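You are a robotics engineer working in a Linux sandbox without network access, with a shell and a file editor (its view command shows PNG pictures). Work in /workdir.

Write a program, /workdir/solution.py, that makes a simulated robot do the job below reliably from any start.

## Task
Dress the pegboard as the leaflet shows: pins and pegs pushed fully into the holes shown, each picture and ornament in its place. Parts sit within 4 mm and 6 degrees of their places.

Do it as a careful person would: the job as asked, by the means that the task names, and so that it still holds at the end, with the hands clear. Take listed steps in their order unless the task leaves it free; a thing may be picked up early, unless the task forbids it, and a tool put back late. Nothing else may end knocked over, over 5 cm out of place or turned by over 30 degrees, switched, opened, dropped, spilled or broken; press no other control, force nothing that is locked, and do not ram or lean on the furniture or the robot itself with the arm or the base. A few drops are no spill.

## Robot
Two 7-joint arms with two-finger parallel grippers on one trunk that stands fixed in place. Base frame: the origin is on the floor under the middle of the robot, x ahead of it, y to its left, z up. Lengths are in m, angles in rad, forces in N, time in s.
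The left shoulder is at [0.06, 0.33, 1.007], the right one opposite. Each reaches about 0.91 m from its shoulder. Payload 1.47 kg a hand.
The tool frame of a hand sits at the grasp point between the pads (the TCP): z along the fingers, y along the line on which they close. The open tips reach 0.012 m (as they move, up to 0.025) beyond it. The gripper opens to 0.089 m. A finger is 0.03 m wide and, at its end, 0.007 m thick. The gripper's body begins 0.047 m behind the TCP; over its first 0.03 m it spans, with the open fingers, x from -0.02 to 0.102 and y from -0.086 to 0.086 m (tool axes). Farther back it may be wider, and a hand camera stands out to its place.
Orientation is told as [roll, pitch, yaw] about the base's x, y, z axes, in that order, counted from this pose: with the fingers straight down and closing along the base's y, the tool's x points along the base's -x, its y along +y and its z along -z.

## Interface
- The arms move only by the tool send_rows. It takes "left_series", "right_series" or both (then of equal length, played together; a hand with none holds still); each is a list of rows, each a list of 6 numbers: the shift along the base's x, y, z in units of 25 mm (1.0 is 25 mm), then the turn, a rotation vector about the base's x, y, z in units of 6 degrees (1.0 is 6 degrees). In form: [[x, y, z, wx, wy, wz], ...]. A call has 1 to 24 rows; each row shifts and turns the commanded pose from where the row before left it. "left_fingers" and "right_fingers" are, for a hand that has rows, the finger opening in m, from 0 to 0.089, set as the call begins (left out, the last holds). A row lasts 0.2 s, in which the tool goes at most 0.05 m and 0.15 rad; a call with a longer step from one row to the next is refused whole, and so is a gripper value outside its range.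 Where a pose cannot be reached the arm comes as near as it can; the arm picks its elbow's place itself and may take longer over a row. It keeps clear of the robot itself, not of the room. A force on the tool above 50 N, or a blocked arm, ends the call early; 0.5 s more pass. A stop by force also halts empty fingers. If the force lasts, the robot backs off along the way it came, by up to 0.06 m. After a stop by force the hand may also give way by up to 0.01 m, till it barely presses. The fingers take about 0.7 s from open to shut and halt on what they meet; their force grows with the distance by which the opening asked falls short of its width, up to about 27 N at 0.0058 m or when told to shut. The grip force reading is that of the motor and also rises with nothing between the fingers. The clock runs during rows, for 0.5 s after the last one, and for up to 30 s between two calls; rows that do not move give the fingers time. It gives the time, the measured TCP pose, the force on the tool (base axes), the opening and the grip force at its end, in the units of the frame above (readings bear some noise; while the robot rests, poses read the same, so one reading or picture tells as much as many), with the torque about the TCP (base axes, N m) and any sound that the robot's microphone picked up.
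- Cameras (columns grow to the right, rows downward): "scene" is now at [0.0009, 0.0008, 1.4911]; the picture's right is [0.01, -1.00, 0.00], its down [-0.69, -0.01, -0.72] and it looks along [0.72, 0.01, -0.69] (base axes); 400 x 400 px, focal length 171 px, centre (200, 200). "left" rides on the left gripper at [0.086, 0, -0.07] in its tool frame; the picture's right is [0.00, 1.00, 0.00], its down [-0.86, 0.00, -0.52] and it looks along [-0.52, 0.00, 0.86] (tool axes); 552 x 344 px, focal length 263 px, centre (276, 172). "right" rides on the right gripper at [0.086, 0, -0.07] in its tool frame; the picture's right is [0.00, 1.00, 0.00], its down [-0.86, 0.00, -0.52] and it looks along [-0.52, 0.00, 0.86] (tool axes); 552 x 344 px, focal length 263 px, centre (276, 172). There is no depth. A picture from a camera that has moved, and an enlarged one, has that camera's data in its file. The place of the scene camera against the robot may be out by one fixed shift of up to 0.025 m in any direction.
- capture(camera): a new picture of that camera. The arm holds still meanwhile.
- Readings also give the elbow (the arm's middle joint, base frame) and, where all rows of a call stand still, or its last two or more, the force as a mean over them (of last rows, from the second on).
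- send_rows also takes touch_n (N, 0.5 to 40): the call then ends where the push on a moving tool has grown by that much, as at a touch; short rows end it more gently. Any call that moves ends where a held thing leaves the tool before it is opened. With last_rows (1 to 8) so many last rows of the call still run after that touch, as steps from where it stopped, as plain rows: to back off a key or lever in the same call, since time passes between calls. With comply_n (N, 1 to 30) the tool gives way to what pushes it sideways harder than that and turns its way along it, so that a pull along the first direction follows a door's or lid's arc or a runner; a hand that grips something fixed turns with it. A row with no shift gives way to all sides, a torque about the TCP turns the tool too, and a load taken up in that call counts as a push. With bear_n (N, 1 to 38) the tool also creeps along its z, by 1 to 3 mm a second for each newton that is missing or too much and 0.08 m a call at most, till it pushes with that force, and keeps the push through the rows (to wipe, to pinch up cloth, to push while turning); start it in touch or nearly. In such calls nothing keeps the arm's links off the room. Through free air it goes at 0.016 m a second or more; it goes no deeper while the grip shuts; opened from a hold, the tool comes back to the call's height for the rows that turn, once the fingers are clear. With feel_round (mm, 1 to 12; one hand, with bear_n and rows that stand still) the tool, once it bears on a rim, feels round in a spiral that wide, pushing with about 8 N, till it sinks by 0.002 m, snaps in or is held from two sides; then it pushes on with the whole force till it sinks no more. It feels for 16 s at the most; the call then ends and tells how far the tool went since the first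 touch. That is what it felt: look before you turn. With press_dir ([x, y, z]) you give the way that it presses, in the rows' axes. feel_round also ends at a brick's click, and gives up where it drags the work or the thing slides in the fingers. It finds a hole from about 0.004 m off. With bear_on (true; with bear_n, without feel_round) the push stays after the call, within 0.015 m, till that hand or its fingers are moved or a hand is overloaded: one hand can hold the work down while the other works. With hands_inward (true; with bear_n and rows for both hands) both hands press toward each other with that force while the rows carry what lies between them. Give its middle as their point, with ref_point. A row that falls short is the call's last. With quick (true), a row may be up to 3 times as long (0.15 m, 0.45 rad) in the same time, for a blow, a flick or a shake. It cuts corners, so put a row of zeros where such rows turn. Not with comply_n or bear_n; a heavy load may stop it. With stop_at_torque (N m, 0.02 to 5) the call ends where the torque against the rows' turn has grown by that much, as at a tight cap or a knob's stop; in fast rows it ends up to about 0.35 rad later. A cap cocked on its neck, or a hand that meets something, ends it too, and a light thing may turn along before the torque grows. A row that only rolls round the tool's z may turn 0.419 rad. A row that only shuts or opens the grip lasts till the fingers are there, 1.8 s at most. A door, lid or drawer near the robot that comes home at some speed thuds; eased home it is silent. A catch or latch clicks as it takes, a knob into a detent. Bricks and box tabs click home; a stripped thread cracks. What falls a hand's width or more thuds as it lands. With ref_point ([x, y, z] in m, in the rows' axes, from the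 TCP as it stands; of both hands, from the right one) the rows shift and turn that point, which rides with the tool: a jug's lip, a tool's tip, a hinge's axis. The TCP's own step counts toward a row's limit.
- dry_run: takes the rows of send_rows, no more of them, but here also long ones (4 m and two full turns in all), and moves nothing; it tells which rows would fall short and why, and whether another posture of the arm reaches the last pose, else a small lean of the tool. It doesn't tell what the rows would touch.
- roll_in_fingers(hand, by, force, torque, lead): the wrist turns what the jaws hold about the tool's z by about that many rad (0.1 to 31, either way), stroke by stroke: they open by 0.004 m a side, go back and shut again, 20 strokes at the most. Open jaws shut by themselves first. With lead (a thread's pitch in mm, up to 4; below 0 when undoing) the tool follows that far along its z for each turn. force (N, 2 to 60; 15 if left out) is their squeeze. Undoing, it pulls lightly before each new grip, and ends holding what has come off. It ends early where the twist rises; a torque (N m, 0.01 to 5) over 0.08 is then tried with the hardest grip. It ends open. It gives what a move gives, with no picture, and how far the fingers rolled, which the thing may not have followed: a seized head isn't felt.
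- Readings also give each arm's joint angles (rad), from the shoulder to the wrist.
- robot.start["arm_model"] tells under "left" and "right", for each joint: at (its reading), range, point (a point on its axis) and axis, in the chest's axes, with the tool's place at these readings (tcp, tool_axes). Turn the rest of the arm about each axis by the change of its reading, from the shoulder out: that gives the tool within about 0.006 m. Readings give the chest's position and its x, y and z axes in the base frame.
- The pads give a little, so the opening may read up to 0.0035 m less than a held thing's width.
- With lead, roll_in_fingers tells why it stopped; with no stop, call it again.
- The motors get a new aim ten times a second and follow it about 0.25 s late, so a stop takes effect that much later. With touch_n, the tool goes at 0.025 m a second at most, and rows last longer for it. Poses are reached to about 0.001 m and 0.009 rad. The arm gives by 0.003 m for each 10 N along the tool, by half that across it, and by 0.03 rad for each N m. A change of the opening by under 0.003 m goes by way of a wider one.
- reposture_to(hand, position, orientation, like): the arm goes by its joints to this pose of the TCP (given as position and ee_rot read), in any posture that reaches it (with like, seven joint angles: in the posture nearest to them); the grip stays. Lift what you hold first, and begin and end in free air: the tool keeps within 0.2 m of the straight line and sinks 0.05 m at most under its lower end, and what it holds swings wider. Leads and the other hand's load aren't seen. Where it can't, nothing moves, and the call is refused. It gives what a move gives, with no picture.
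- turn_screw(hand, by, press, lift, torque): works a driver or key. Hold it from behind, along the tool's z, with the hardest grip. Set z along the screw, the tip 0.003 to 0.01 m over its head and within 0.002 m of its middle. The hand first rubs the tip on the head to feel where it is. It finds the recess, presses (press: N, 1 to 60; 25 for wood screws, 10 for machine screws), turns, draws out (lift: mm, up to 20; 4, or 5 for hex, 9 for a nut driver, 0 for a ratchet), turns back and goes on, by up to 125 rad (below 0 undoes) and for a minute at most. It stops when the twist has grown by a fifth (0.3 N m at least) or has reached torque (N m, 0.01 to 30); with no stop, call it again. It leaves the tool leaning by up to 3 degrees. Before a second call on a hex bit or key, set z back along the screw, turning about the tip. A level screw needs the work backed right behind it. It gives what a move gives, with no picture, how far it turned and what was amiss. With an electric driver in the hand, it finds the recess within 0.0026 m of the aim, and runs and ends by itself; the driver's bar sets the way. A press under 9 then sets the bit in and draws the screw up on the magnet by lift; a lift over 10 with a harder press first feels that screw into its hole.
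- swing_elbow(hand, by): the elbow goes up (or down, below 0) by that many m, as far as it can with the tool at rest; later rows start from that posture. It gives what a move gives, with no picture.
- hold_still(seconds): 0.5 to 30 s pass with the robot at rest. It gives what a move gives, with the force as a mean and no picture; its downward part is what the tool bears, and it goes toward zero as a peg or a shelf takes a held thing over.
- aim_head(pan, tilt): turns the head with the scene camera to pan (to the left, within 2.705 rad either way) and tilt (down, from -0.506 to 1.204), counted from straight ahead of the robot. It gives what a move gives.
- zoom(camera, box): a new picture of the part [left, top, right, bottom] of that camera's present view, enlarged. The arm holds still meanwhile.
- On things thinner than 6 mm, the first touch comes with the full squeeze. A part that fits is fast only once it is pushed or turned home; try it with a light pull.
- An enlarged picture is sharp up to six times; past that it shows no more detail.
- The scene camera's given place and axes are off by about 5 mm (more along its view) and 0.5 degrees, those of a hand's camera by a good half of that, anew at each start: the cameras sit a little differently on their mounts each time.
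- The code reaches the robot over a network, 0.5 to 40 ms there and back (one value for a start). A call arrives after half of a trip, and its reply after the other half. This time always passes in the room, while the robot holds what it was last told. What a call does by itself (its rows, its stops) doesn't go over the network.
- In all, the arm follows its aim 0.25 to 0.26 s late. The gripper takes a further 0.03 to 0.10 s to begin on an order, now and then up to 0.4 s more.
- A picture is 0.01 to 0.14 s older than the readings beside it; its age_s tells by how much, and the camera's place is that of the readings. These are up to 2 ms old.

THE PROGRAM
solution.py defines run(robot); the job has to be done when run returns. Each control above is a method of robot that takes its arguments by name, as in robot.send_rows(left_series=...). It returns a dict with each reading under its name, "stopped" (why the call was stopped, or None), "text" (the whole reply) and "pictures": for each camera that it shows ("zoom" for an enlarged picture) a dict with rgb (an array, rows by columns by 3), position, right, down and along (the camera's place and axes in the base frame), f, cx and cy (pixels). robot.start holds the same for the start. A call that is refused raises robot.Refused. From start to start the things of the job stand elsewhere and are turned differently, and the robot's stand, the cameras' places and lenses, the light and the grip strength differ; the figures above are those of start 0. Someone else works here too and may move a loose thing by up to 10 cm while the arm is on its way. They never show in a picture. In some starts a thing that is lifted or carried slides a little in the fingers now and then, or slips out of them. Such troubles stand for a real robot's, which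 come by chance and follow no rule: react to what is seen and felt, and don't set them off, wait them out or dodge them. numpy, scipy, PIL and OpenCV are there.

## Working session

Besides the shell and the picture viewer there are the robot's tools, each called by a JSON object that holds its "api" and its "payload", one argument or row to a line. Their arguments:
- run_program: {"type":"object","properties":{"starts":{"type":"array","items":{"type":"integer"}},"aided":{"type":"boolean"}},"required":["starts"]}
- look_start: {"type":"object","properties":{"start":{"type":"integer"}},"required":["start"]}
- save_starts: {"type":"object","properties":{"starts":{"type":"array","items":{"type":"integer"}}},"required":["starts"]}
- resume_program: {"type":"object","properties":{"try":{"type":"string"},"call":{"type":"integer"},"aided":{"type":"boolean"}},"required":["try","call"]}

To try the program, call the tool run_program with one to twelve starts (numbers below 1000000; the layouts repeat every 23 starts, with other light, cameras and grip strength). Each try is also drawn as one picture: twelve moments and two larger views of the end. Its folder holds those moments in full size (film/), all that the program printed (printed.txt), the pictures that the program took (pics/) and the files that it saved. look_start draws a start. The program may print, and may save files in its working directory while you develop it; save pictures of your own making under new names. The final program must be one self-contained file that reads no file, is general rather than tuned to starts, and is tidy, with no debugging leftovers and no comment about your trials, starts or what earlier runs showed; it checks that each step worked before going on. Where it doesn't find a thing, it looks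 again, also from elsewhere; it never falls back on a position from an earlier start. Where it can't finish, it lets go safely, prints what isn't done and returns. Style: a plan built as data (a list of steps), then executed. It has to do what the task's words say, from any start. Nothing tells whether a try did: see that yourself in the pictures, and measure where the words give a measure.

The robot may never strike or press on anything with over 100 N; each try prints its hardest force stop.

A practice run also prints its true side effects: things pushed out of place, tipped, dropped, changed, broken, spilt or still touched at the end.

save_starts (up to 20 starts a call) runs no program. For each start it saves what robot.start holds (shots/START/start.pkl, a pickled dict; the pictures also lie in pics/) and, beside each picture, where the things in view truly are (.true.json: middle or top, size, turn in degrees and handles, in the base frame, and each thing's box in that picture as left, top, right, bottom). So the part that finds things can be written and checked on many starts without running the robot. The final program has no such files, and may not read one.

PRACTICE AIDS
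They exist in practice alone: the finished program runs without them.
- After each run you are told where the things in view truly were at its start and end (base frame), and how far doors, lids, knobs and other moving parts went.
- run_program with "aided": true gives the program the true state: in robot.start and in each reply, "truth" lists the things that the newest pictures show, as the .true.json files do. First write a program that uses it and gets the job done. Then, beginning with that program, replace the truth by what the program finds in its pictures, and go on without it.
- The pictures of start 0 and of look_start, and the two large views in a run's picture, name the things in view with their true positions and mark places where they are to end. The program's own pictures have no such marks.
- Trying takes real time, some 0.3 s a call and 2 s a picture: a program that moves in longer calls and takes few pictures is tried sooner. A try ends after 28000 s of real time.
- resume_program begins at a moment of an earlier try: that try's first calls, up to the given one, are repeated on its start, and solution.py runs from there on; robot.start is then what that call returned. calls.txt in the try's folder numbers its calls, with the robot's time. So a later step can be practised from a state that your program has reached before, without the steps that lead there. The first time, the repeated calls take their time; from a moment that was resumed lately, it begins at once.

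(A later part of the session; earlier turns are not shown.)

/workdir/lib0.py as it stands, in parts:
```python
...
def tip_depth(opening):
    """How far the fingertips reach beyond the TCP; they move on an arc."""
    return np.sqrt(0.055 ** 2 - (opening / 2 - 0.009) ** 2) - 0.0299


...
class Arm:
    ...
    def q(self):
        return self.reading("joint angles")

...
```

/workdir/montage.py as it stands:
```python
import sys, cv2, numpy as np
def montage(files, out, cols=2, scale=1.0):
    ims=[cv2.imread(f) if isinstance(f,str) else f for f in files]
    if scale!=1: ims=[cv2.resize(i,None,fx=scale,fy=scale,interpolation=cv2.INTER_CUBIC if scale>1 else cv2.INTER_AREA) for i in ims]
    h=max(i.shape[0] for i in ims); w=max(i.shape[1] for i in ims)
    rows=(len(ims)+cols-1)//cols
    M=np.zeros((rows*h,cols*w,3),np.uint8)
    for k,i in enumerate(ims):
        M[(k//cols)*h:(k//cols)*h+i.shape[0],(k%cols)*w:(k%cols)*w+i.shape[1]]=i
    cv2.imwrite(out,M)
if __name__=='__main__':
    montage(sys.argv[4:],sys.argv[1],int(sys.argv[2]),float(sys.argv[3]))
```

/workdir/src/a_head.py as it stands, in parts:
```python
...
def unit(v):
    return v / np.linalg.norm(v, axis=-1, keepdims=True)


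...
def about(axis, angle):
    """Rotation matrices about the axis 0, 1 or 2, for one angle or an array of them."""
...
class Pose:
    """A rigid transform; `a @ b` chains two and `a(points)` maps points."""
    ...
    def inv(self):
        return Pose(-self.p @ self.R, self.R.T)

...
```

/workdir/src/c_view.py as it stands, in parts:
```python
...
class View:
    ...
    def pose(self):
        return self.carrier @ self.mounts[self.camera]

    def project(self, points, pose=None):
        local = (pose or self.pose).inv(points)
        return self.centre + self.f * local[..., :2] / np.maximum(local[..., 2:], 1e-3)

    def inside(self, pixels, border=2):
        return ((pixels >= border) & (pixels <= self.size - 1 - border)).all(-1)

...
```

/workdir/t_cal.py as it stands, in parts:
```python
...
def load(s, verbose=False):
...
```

View /workdir/v/b.png

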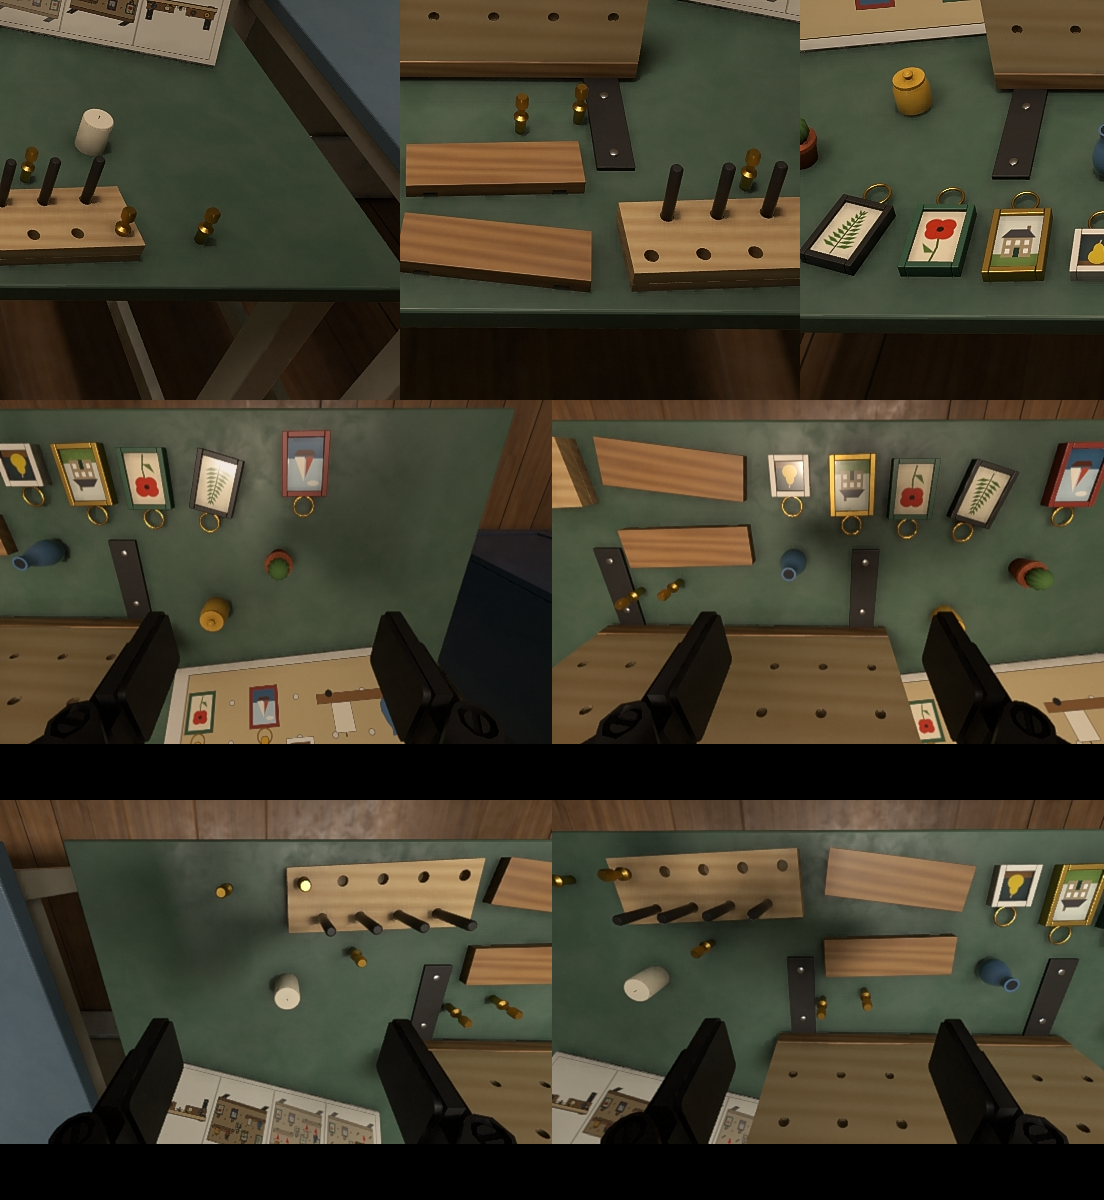

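```bash
cd /workdir && python - <<'E'
from t_cal import *
for s in range(12):
    V,b,T=load(s)
    pegs=np.array([t['centre'] for t in T if 'shelf peg' in t['name']])
    for t in T:
        if t['name']=='peg block':
            P=Pose(t['centre'],about(2,np.radians(t['yaw']+90))); print(s,t['centre'],t['yaw'],(P.inv(pegs)[:,:2]*1000).round().tolist(),[(P.inv(u['centre'])[:2]*1000).round().tolist() for u in T if 'pin' in u['name'] and u['foot_top_z'][0]==0.752])
        if t['name']=='leaflet': print(s,'leaflet',b.inv(t['centre']),t['yaw'],t['tilt'])
L=pickle.load(open('runs/006_start2/log.pkl','rb'))
print(len(L),[ (l['cam'],l.get('tag'),round(l['pic']['f'])) for l in L])
E
```

```text
0 [0.572, -0.268, 0.754] -87.0 [[22.0, 72.0], [21.0, 24.0], [22.0, -24.0], [21.0, -72.0]] [[-23.0, -96.0]]
0 leaflet [ 0.1996 -0.4581 -0.1721] -108.0 0
1 [0.59, -0.385, 0.754] -90.0 [[22.0, 72.0], [22.0, 24.0], [22.0, -24.0], [22.0, -72.0]] []
1 leaflet [ 0.0795 -0.4609 -0.1722] -98.0 0
3 [0.59, -0.185, 0.754] -90.0 [[22.0, 72.0], [22.0, 24.0], [22.0, -24.0], [22.0, -72.0]] []
5 [0.561, -0.19, 0.754] -90.0 [[22.0, 72.0], [22.0, 24.0], [22.0, -24.0], [22.0, -72.0]] []
5 leaflet [ 0.2039 -0.3823 -0.1721] -112.0 0
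6 [0.599, -0.354, 0.754] -91.0 [[22.0, 72.0], [23.0, 24.0], [22.0, -24.0], [22.0, -72.0]] []
6 leaflet [ 0.1814 -0.4548 -0.1723] -108.0 0
8 [0.608, -0.363, 0.754] -88.0 [[22.0, 72.0], [22.0, 24.0], [22.0, -24.0], [22.0, -72.0]] []
8 leaflet [ 0.19   -0.4292 -0.1722] -107.0 0
11 [0.608, -0.267, 0.754] -92.0 [[23.0, 72.0], [22.0, 24.0], [22.0, -24.0], [22.0, -72.0]] []
11 leaflet [ 0.211  -0.4423 -0.1722] -103.0 0
25 [('left', '', 263), ('right', '', 263), ('left', '', 453), ('left', '', 1030), ('left', '', 1030), ('left', '', 1030), ('left', '', 1030), ('right', '', 1030), ('right', '', 1030), ('right', '', 1030), ('right', '', 1030), ('right', '', 1030), ('right', '', 1030), ('right', '', 1030), ('right', '', 1030), ('right', '', 1030), ('right', '', 263), ('right', '', 1364), ('right', '', 971), ('right', '', 263), ('right', '', 571), ('right', '', 1572), ('left', '', 263), ('left', '', 1078), ('left', '', 1150)]
```

```bash
cd /workdir && cat > t_rect.py <<'E'
from t_cal import *
from montage import montage
L=pickle.load(open('runs/006_start2/log.pkl','rb'))
montage([np.ascontiguousarray(L[i]['pic']['rgb'])[:,:,::-1] for i in (17,18,20,21,23,24)],'v/a.png',3)
ims=[]
for name in ('fern','house','pear','boat','poppy'):
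    acc=[]
    for s in range(12):
        V,b,T=load(s); t=[t for t in T if name in t['name']][0]
        P=Pose(t['centre'],about(2,np.radians(t['yaw']+90)))
        g=np.stack(np.meshgrid(np.linspace(0.06,-0.06,241),np.linspace(0.04,-0.04,161),[0.008],indexing='ij'),-1)[:,:,0]
        for tag,v in V:
            if tag in('top','top2'):
                px=v.project(P(g))
                if v.inside(px).all() and px[...,1].max()<215 and abs(v.pose.p[1]-P.p[1])<0.15: acc.append(cv2.remap(v.rgb,px.astype(np.float32),None,cv2.INTER_CUBIC))
    ims.append(np.median(acc,0).astype(np.uint8)[:,:,::-1])
montage(ims,'v/b.png',5,2.0)
montage(['v/a.png','v/b.png'],'v/c.png',1)
E
python t_rect.py
```

```text
(no output)
```

View /workdir/v/c.png

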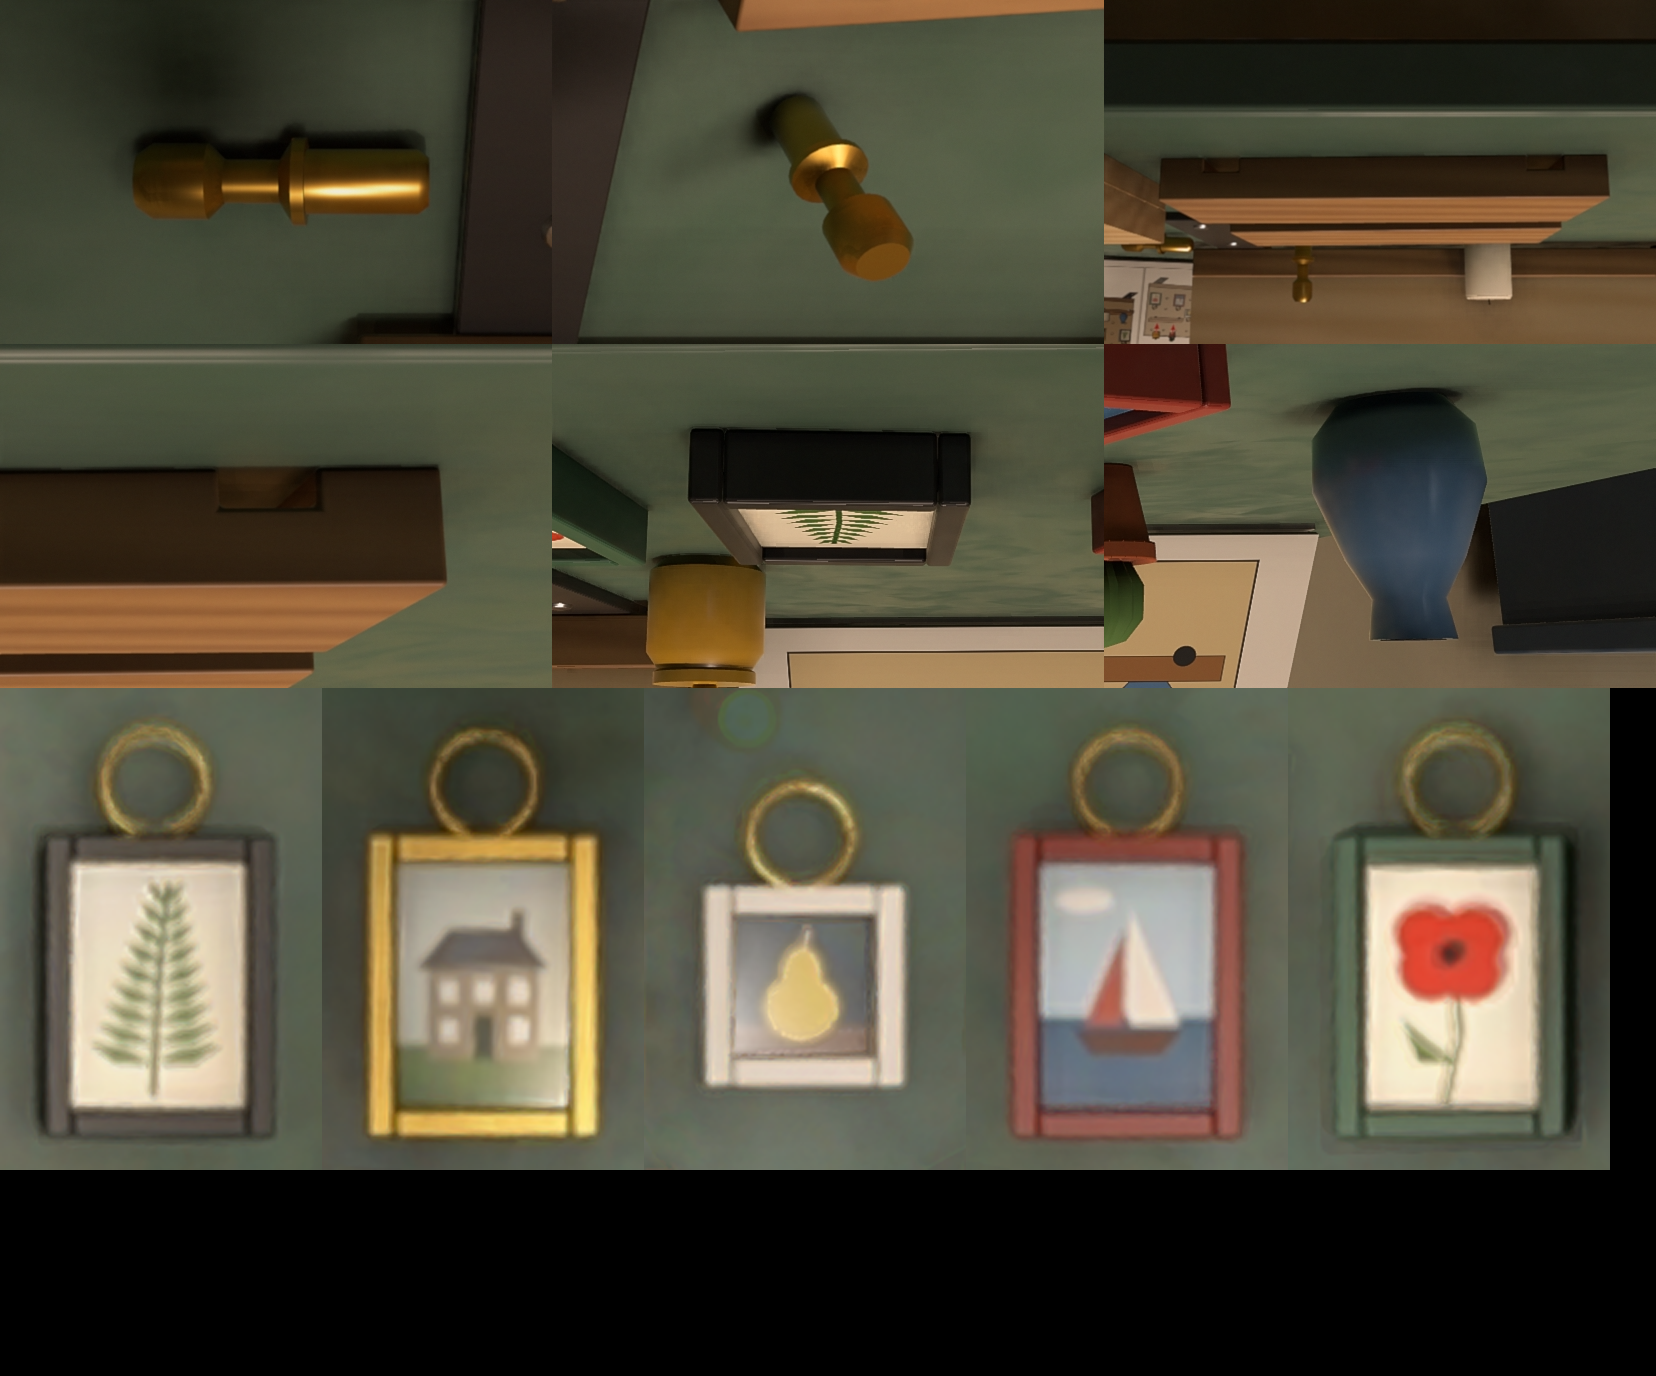

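```bash
cd /workdir && cat > src/b_shapes.py <<'E'
# ---------------------------------------------------------------------------------------------- the parts
# Round parts have their axis along z and their foot at the origin. Pictures and shelves have the board's
# axes when they are in place. Measures in this section are in millimetres.

MM = 0.001
Grasp = namedtuple("Grasp", "pose width cost")  # the tool's pose in the part's frame
Rest = namedtuple("Rest", "pose turns usual")  # a way to lie on the table, and how many yaws differ in looks
Spot = namedtuple("Spot", "point colour facing")  # facing is None inside a part of one colour


@dataclass
class Shape:
    bodies: list  # convex sets of vertices; their union has the part's silhouette
    faces: list  # flat outlines that show as edges, counter-clockwise from outside
    solids: list
    spots: list
    rests: list
    twins: list = field(default_factory=lambda: [Pose()])  # moves that leave the part as it was
    grasps: list = field(default_factory=list)
    is_round: bool = False

    def __post_init__(self):
        self.vertices = np.vstack(self.bodies)
        self.middle = (self.vertices.min(0) + self.vertices.max(0)) / 2
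        balls = []
        for pose, half, _ in self.solids:
            counts = np.ceil(half / max(half.min(), 0.008) - 0.01).astype(int)
            axes = [(2 * np.arange(n) + 1 - n) * h / n for n, h in zip(counts, half)]
            centres = pose(np.stack(np.meshgrid(*axes), -1).reshape(-1, 3))
            balls += [(*centre, 1.2 * (half / counts).max()) for centre in centres]
        self.balls = np.array(balls)


def circle(z, radius, count=24):
    angles = np.arange(count) * 2 * np.pi / count
    return np.c_[radius * np.cos(angles), radius * np.sin(angles), np.full(count, z)] * MM


def rectangle(half_x, half_y, z):
    return np.array([(half_x, half_y, z), (-half_x, half_y, z), (-half_x, -half_y, z), (half_x, -half_y, z)]) * MM


def box_faces(half_x, half_y, half_z):
    return [rectangle(*halves) @ (turning @ flip).T for flip in (np.eye(3), about(0, np.pi)) for halves, turning in (
        ((half_x, half_y, half_z), np.eye(3)), ((half_z, half_y, half_x), about(1, np.pi / 2)),
        ((half_x, half_z, half_y), about(0, np.pi / 2)))]


def box(*half):
    return Pose(), np.array(half) * MM, False


def cylinder(bottom, top, radius):
    return Pose((0, 0, (bottom + top) / 2 * MM)), np.array([radius, radius, (top - bottom) / 2]) * MM, True


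def spots(colour, points, facing=None):
    return [Spot(np.array(point, float) * MM, colour, facing) for point in points]


def ring_spots(colour, heights, radius):
    return spots(colour, np.vstack([circle(z, radius, 6) for z in heights]) / MM)


def rest(turning, height, turns, usual=False):
    return Rest(Pose((0, 0, height * MM), turning), turns, usual)


def grasp(point, approach, camera_side, width, depth, cost):
    """The fingertips go `depth` beyond `point` along `approach`."""
    axes = np.c_[camera_side, np.cross(approach, camera_side), approach]
    tcp = np.array(point) * MM + (depth * MM - tip_depth(width * MM)) * approach
    return Grasp(Pose(tcp, axes), width * MM, cost)


def leaning_grasps(height, width, options):
    """Grasps of a round part at a height, for each (lean from its axis in degrees, depth, cost)."""
    return [grasp((0, 0, height), about(1, lean) @ -Z, about(1, lean) @ X, width, depth, cost)
            for degrees, depth, cost in options for lean in np.radians(sorted({degrees, -degrees}))]


def round_shape(runs, solids, spots, grasps, lying, twins=(Pose(),), usual=False):
    """A turned part from convex runs of (height, radius); `lying` is its (tilt, height) on its side."""
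    return Shape([np.vstack([circle(*point) for point in run]) for run in runs],
                 [circle(*runs[0][0])[::-1], circle(*runs[-1][-1])], solids, spots,
                 [rest(np.eye(3), 0, 1, True), rest(about(1, np.radians(lying[0])), lying[1], 36, usual)],
                 [Pose(R=about(2, k * np.pi / 8)) @ twin for twin in twins for k in range(16)], grasps, True)


def pin_shape():
    grasps = leaning_grasps(45.5, 14, [(0, 14, 0), (15, 13, 0.1), (30, 10.5, 0.3), (45, 8.3, 0.6), (60, 7, 1),
                                       (78, 3.4, 2)])
    grasps += leaning_grasps(5, 12, [(90, 4.8, 3)])
    return round_shape([[(0, 5), (1.2, 6), (22, 6)], [(22, 8), (24.5, 8), (27, 4)], [(27, 4), (37, 4)],
                        [(37, 4), (40, 7), (50, 7), (53, 5)]], [cylinder(0, 22, 6), cylinder(22, 53, 7.5)],
                       spots("brass", [(0, 0, z) for z in (3, 8, 13, 18, 23, 28, 33, 38, 43, 47, 51)])
                       + ring_spots("not brass", (10, 32), 13), grasps, (88, 6), usual=True)


def peg_shape():
    grasps = leaning_grasps(72, 12, [(0, 14, 0), (15, 13, 0.1), (30, 12, 0.3), (45, 11, 0.6), (60, 10, 1)])
    grasps += leaning_grasps(66, 12, [(85, 3.5, 2), (90, 4.8, 2)])
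    return round_shape([[(0, 5), (1.2, 6), (82.8, 6), (84, 5)]], [cylinder(0, 84, 6)],
                       spots("black", [(0, 0, z) for z in range(4, 84, 6)]) + ring_spots("not black", (30, 60), 13),
                       grasps, (90, 6), (Pose(), Pose((0, 0, 84 * MM), about(0, np.pi))))


def ornament_shape(runs, solids, spots, height, width, lying):
    options = [(55, 12, 0), (40, 12, 0.2), (70, 12, 0.3), (25, 12, 0.6), (90, 8, 1), (0, 12, 1)]
    return round_shape(runs, solids, spots, leaning_grasps(height, width, options), lying)


def picture_shape(width, height, frame, *painting):
    y, z = width / 2, height / 2
    ring = Pose((0, 0, (z + 13.3) * MM), about(1, np.pi / 2))
    wire = circle(0, 13.3, 20)
    section = np.vstack([np.eye(3), -np.eye(3), unit(np.array(list(itertools.product((1, -1), repeat=3))))]) * 1.4 * MM
    faces = box_faces(8, y, z)
    bars = [(-8, side * (y - 3.5), share * z) for side in (1, -1) for share in (-0.85, -0.3, 0.3, 0.85)]
    bars += [(-8, share * y, side * (z - 3.5)) for side in (1, -1) for share in (-0.35, 0.35)]
    marks = spots(frame, bars) + spots("brass", ring(wire[2::4]) / MM)
    for colour, points in painting:
        marks += spots(colour, [(-6, side * across, up) for across, up in points for side in (1, -1)], -X)
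    grasps = [grasp((0, 0, up), about(1, lean) @ X, about(1, lean) @ Z * side, width, 5.5 - 15 * abs(lean),
                    cost + 2 * abs(lean) + (side < 0))
              for up, cost in ((z - 20, 0), (z - 12, 0.2), (0, 0.3)) for lean in (0, 0.15, -0.15) for side in (1, -1)]
    grasps += [grasp((0, 0, 12 - z), -X, side * Z, width, 5.5, 2) for side in (1, -1)]
    shape = Shape([np.vstack(faces)] + [ring(np.vstack([a + section, b + section]))
                                        for a, b in zip(wire, np.roll(wire, 1, 0))],
                  faces + [rectangle(z - 7, y - 7, 8) @ about(1, -np.pi / 2).T],
                  [box(8, y, z), (ring, np.array([14.7, 14.7, 1.5]) * MM, True)], marks,
                  [rest(about(1, np.pi / 2), 8, 72, True), rest(about(1, -np.pi / 2), 8, 72)], grasps=grasps)
    shape.ring = ring.p
    return shape


def shelf_shape():
    grasps = [grasp((0, along, 0), side * Z, camera * Y, 56, 6, 0.1) for along in (52, -52) for side in (1, -1)
              for camera in (1, -1)]
    grasps += [grasp((-28, along, 0), X, camera * Y, 18, 24, abs(along) / 50) for along in (0, 20, -20)
               for camera in (1, -1)]
    faces = box_faces(28, 90, 9)
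    inside = [(x, y, 5) for x in (-22, 0, 22) for y in (-84, -50, -17, 17, 50, 84)]
    around = [(x, y, 5) for x in (-36, 36) for y in (-70, 0, 70)] + [(0, 98, 5), (0, -98, 5)]
    return Shape([np.vstack(faces)], faces, [box(28, 90, 9)], spots("oak", inside) + spots("not oak", around),
                 [rest(np.eye(3), 9, 72, True)], [Pose(), Pose(R=about(2, np.pi))], grasps)


def block_shape():
    faces = box_faces(40, 115, 14)
    inside = [(x, y, 12) for x in (-35, 0, 35) for y in (-109, -72, -24, 24, 72, 109)]
    around = [(x, y, 12) for x in (-50, 50) for y in (-90, 0, 90)] + [(0, 123, 12), (0, -123, 12)]
    return Shape([np.vstack(faces)], faces, [box(40, 115, 14)], spots("beech", inside) + spots("not beech", around),
                 [rest(np.eye(3), 14, 72, True)])


SHAPES = {
    "block": block_shape(),
    "shelf": shelf_shape(),
    "boat": picture_shape(58, 76, "red", ("sky", [(16, 12), (16, 3), (6, 27)]), ("blue", [(5, -26), (16, -22)])),
    "house": picture_shape(58, 76, "gold", ("pale", [(15, 25), (5, 26), (18, 15)]), ("lawn", [(6, -26), (16, -25)])),
    "poppy": picture_shape(58, 76, "green", ("cream", [(17, 26), (18, -8), (17, -26)]), ("scarlet", [(8, 5), (7, 15)])),
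    "fern": picture_shape(58, 76, "black", ("cream", [(16, 26), (17, 14), (18, 2), (17, -26), (6, -27)])),
    "pear": picture_shape(50, 50, "white", ("slate", [(13, 12), (14, 3)]), ("yellow", [(3, -2), (4, -8)])),
    "vase": ornament_shape([[(0, 12.2), (8, 17.3), (20, 18.8), (36, 14.3), (50, 8)], [(50, 8), (60, 9.3)]],
                           [cylinder(0, 38, 18.8), cylinder(38, 60, 12)],
                           ring_spots("blue", (10, 22), 13) + ring_spots("blue", (48,), 5), 22, 37, (75, 19)),
    "candle": ornament_shape([[(0, 17.8), (46, 17.8), (48.5, 16.5)]], [cylinder(0, 56, 18)],
                             ring_spots("wax", (6, 24, 43), 13), 30, 35.5, (90, 17.8)),
    "cactus": ornament_shape([[(0, 14.5), (26, 18)], [(26, 19.5), (32, 19.5)],
                              [(32, 11), (39, 14), (48, 14), (55, 10), (60, 3)]],
                             [cylinder(0, 32, 19.5), cylinder(32, 60, 14)],
                             ring_spots("clay", (8, 18), 13) + ring_spots("leaf", (47,), 8), 27, 39, (80, 14.5)),
    "jar": ornament_shape([[(0, 18), (3, 20.2), (36, 20.2), (40, 17.5)], [(40, 17.5), (44.5, 17.5)],
                           [(44.5, 4.5), (52, 4.5)]], [cylinder(0, 52, 20.2)],
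                          ring_spots("ochre", (6, 22, 38), 14), 26, 40.4, (90, 20.2)),
    "peg": peg_shape(),
    "pin": pin_shape(),
}
PEG_SOCKETS = np.array([(22, y, -2) for y in (-72, -24, 24, 72)]) * MM
PIN_SOCKETS = np.array([(-22, y, -2) for y in (-96, -48, 0, 48, 96)]) * MM


@dataclass(eq=False)
class Part:
    kind: str
    pose: Pose
    step: Step = None  # set once the part is in its place

    @property
    def shape(self):
        return SHAPES[self.kind]

    @property
    def middle(self):
        return self.pose(self.shape.middle)

    def solids(self):
        return [(self.pose @ pose, half, is_round) for pose, half, is_round in self.shape.solids]


E
cat > build.sh <<'E'
#!/bin/sh
cd /workdir
cat src/a_head.py src/b_kin.py src/b_shapes.py src/c_view.py $(ls src/c_zfit.py src/d_arm.py src/e_*.py 2>/dev/null) > lib0.py
E
chmod +x build.sh; ./build.sh
cat > t_truth.py <<'E'
from t_cal import *
KIND={'shelf peg':'peg','oak shelf':'shelf','picture pin':'pin','fern':'fern','house':'house','pear':'pear','boat':'boat','poppy':'poppy','vase':'vase','candle':'candle','cactus':'cactus','urn':'jar','peg block':'block'}
def true_parts(T):
    out=[]
    for t in T:
        k=next((v for n,v in KIND.items() if n in t['name']),None)
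        if not k: continue
        c=np.array(t['centre']); yaw=np.radians(t['yaw']); sh=SHAPES[k]
        if k in('shelf','block'): P=Pose(c,about(2,yaw+np.pi/2))
        elif not sh.is_round: R=about(2,yaw+np.pi/2)@about(1,np.pi/2); P=Pose(c-0.014*R[:,2],R)
        elif t['tilt']<10: P=Pose((c[0],c[1],t['foot_top_z'][0]))
        else: R=about(2,yaw)@about(0,np.radians(t['tilt'])); P=Pose(c-0.0265*R[:,2],R)
        out.append(Part(k,P))
    return out
E
cat > t_col.py <<'E'
from t_truth import *
import collections
def tones(v,b):
    rgb=np.log(cv2.GaussianBlur(v.rgb,(0,0),0.7).astype(np.float32)+6)
    f=np.dstack([rgb[...,0]-rgb[...,1],rgb[...,2]-rgb[...,1],rgb.mean(2)])
    g=np.stack(np.meshgrid(np.arange(-0.3,-0.01,0.005),np.arange(-0.6,0.6,0.005),[-0.305]),-1).reshape(-1,3)
    px=v.project(b(g)); px=np.rint(px[v.inside(px)]).astype(int); c=f[px[:,1],px[:,0]]
    c=c[c[:,0]<np.percentile(c[:,0],60)]
    return f-np.median(c,0),np.median(c,0),c
A=collections.defaultdict(list); M=[]
for s in range(12):
    V,b,T=load(s); P=true_parts(T)
    for tag,v in V:
        if tag not in('table','top','top2'): continue
        f,m,c=tones(v,b); M.append(m); A['table',tag=='table']+=list((c-m)[::20])
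        for p in P:
            for sp in p.shape.spots:
                px=v.project(p.pose(sp.point))
                if p.kind=='peg' and sp.point[2]<0.02: continue
                if v.inside(px) and (tag=='table' or px[1]<210) and not sp.colour.startswith('not'):
                    A[sp.colour+('' if sp.colour not in('brass','black','blue') else ':'+('pic' if not p.shape.is_round else p.kind)),tag=='table'].append(f[int(round(px[1])),int(round(px[0]))])
print(np.percentile(M,[0,50,100],axis=0))
for k in sorted({k for k,_ in A}):
    print(f'{k:12s}',end='')
    for sc in (True,False):
        a=np.array(A[k,sc]); q=np.percentile(a,[10,50,90],axis=0); print('  |',' '.join(f'{q[1,i]:5.2f}({q[0,i]:5.2f},{q[2,i]:5.2f})' for i in range(3)),end='')
    print()
E
python t_col.py
```

```text
[[-0.2025 -0.2782  4.0613]
 [-0.1182 -0.2264  4.4326]
 [-0.0324 -0.1292  4.7821]]
beech         |  0.39( 0.36, 0.42) -0.16(-0.19,-0.11)  0.56( 0.04, 0.70)  |  0.34( 0.29, 0.38) -0.15(-0.19,-0.10)  0.45(-0.01, 0.58)
black:peg     |  0.34( 0.26, 0.41) -0.02(-0.16, 0.11) -0.85(-1.02,-0.59)  |  0.30( 0.20, 0.38) -0.12(-0.26, 0.11) -1.05(-1.33,-0.50)
black:pic     |  0.27( 0.24, 0.31)  0.08( 0.02, 0.11) -0.57(-0.64,-0.52)  |  0.20( 0.17, 0.23)  0.11( 0.07, 0.13) -0.14(-0.46, 0.12)
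blue:pic      | -0.20(-0.22,-0.19)  0.44( 0.44, 0.46)  0.06( 0.01, 0.08)  | -0.21(-0.28, 0.09)  0.40( 0.23, 0.44)  0.04(-0.06, 0.56)
blue:vase     | -0.12(-0.16,-0.06)  0.40( 0.29, 0.43) -0.28(-0.67,-0.05)  | -0.15(-0.19, 0.10)  0.32( 0.18, 0.39) -0.33(-0.68, 0.04)
brass:pic     |  0.32( 0.18, 0.43) -0.27(-0.46, 0.09) -0.12(-0.51, 0.59)  |  0.27( 0.15, 0.35) -0.27(-0.40,-0.13)  0.15(-0.28, 0.51)
brass:pin     |  0.43( 0.22, 0.55) -0.93(-1.22,-0.19) -0.60(-1.00, 0.73)  |  0.38( 0.16, 0.50) -0.82(-1.18,-0.26) -0.62(-1.05, 0.72)
clay          |  0.80( 0.44, 0.91) -0.38(-0.52,-0.19) -0.93(-1.55,-0.16)  |  0.71(-0.13, 0.81) -0.42(-0.55,-0.21) -0.51(-1.37,-0.08)
cream         |  0.25( 0.21, 0.26)  0.06( 0.04, 0.09)  0.84( 0.78, 0.91)  |  0.20( 0.12, 0.24)  0.04( 0.01, 0.13)  0.80( 0.63, 0.98)
gold          |  0.44( 0.42, 0.46) -0.62(-0.66,-0.56)  0.06( 0.02, 0.11)  |  0.34( 0.26, 0.39) -0.49(-0.58,-0.39)  0.46( 0.14, 0.68)
green         | -0.17(-0.20,-0.11) -0.08(-0.10,-0.06) -0.09(-0.12,-0.05)  | -0.05(-0.13, 0.05) -0.02(-0.06, 0.04)  0.04(-0.12, 0.22)
lawn          |  0.01(-0.00, 0.02) -0.46(-0.47,-0.45)  0.16( 0.13, 0.19)  | -0.01(-0.05, 0.13) -0.41(-0.49,-0.00)  0.15( 0.01, 0.46)
leaf          | -0.10(-0.11,-0.08) -0.41(-0.44,-0.38) -0.13(-0.32, 0.05)  | -0.14(-0.16,-0.11) -0.44(-0.47,-0.41) -0.17(-0.37, 0.00)
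oak           |  0.48( 0.45, 0.50) -0.23(-0.26,-0.20)  0.29( 0.21, 0.39)  |  0.41( 0.36, 0.47) -0.18(-0.24,-0.09)  0.31( 0.13, 0.51)
ochre         |  0.46( 0.43, 0.51) -0.85(-1.05,-0.74) -0.02(-0.41, 0.35)  |  0.40( 0.33, 0.45) -0.73(-0.89,-0.34)  0.14(-0.41, 0.44)
pale          |  0.20( 0.19, 0.21)  0.11( 0.11, 0.13)  0.82( 0.78, 0.86)  |  0.16( 0.14, 0.19)  0.09( 0.07, 0.11)  0.80( 0.54, 0.99)
red           |  1.03( 0.94, 1.07) -0.01(-0.03, 0.07) -0.13(-0.15,-0.10)  |  0.76( 0.49, 0.93)  0.07( 0.00, 0.11)  0.01(-0.12, 0.29)
scarlet       |  1.41( 1.36, 1.43) -0.32(-0.36,-0.28) -0.14(-0.17,-0.11)  |  1.24( 0.25, 1.37) -0.13(-0.30, 0.14) -0.07(-0.28, 0.89)
sky           |  0.12( 0.12, 0.14)  0.22( 0.22, 0.23)  0.78( 0.69, 0.83)  |  0.09( 0.06, 0.11)  0.19( 0.16, 0.21)  0.75( 0.64, 0.85)
slate         |  0.07( 0.05, 0.09)  0.18( 0.16, 0.19) -0.33(-0.38,-0.28)  |  0.09( 0.03, 0.17)  0.15( 0.12, 0.18) -0.09(-0.39, 0.59)
table         |  0.00(-0.02, 0.02)  0.00(-0.02, 0.02)  0.00(-0.15, 0.08)  |  0.00(-0.04, 0.04)  0.00(-0.03, 0.03) -0.00(-0.32, 0.18)
wax           |  0.26( 0.24, 0.28)  0.04( 0.01, 0.07)  0.70( 0.15, 1.02)  |  0.22( 0.17, 0.25)  0.02(-0.02, 0.05)  0.69( 0.10, 0.89)
white         |  0.22( 0.18, 0.24)  0.13( 0.12, 0.16)  0.92( 0.87, 0.97)  |  0.17( 0.11, 0.21)  0.11( 0.09, 0.16)  0.92( 0.78, 1.12)
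yellow        |  0.36( 0.32, 0.37) -1.02(-1.06,-0.85)  0.40( 0.37, 0.43)  |  0.29( 0.20, 0.34) -0.78(-1.08,-0.17)  0.51( 0.34, 0.86)
```

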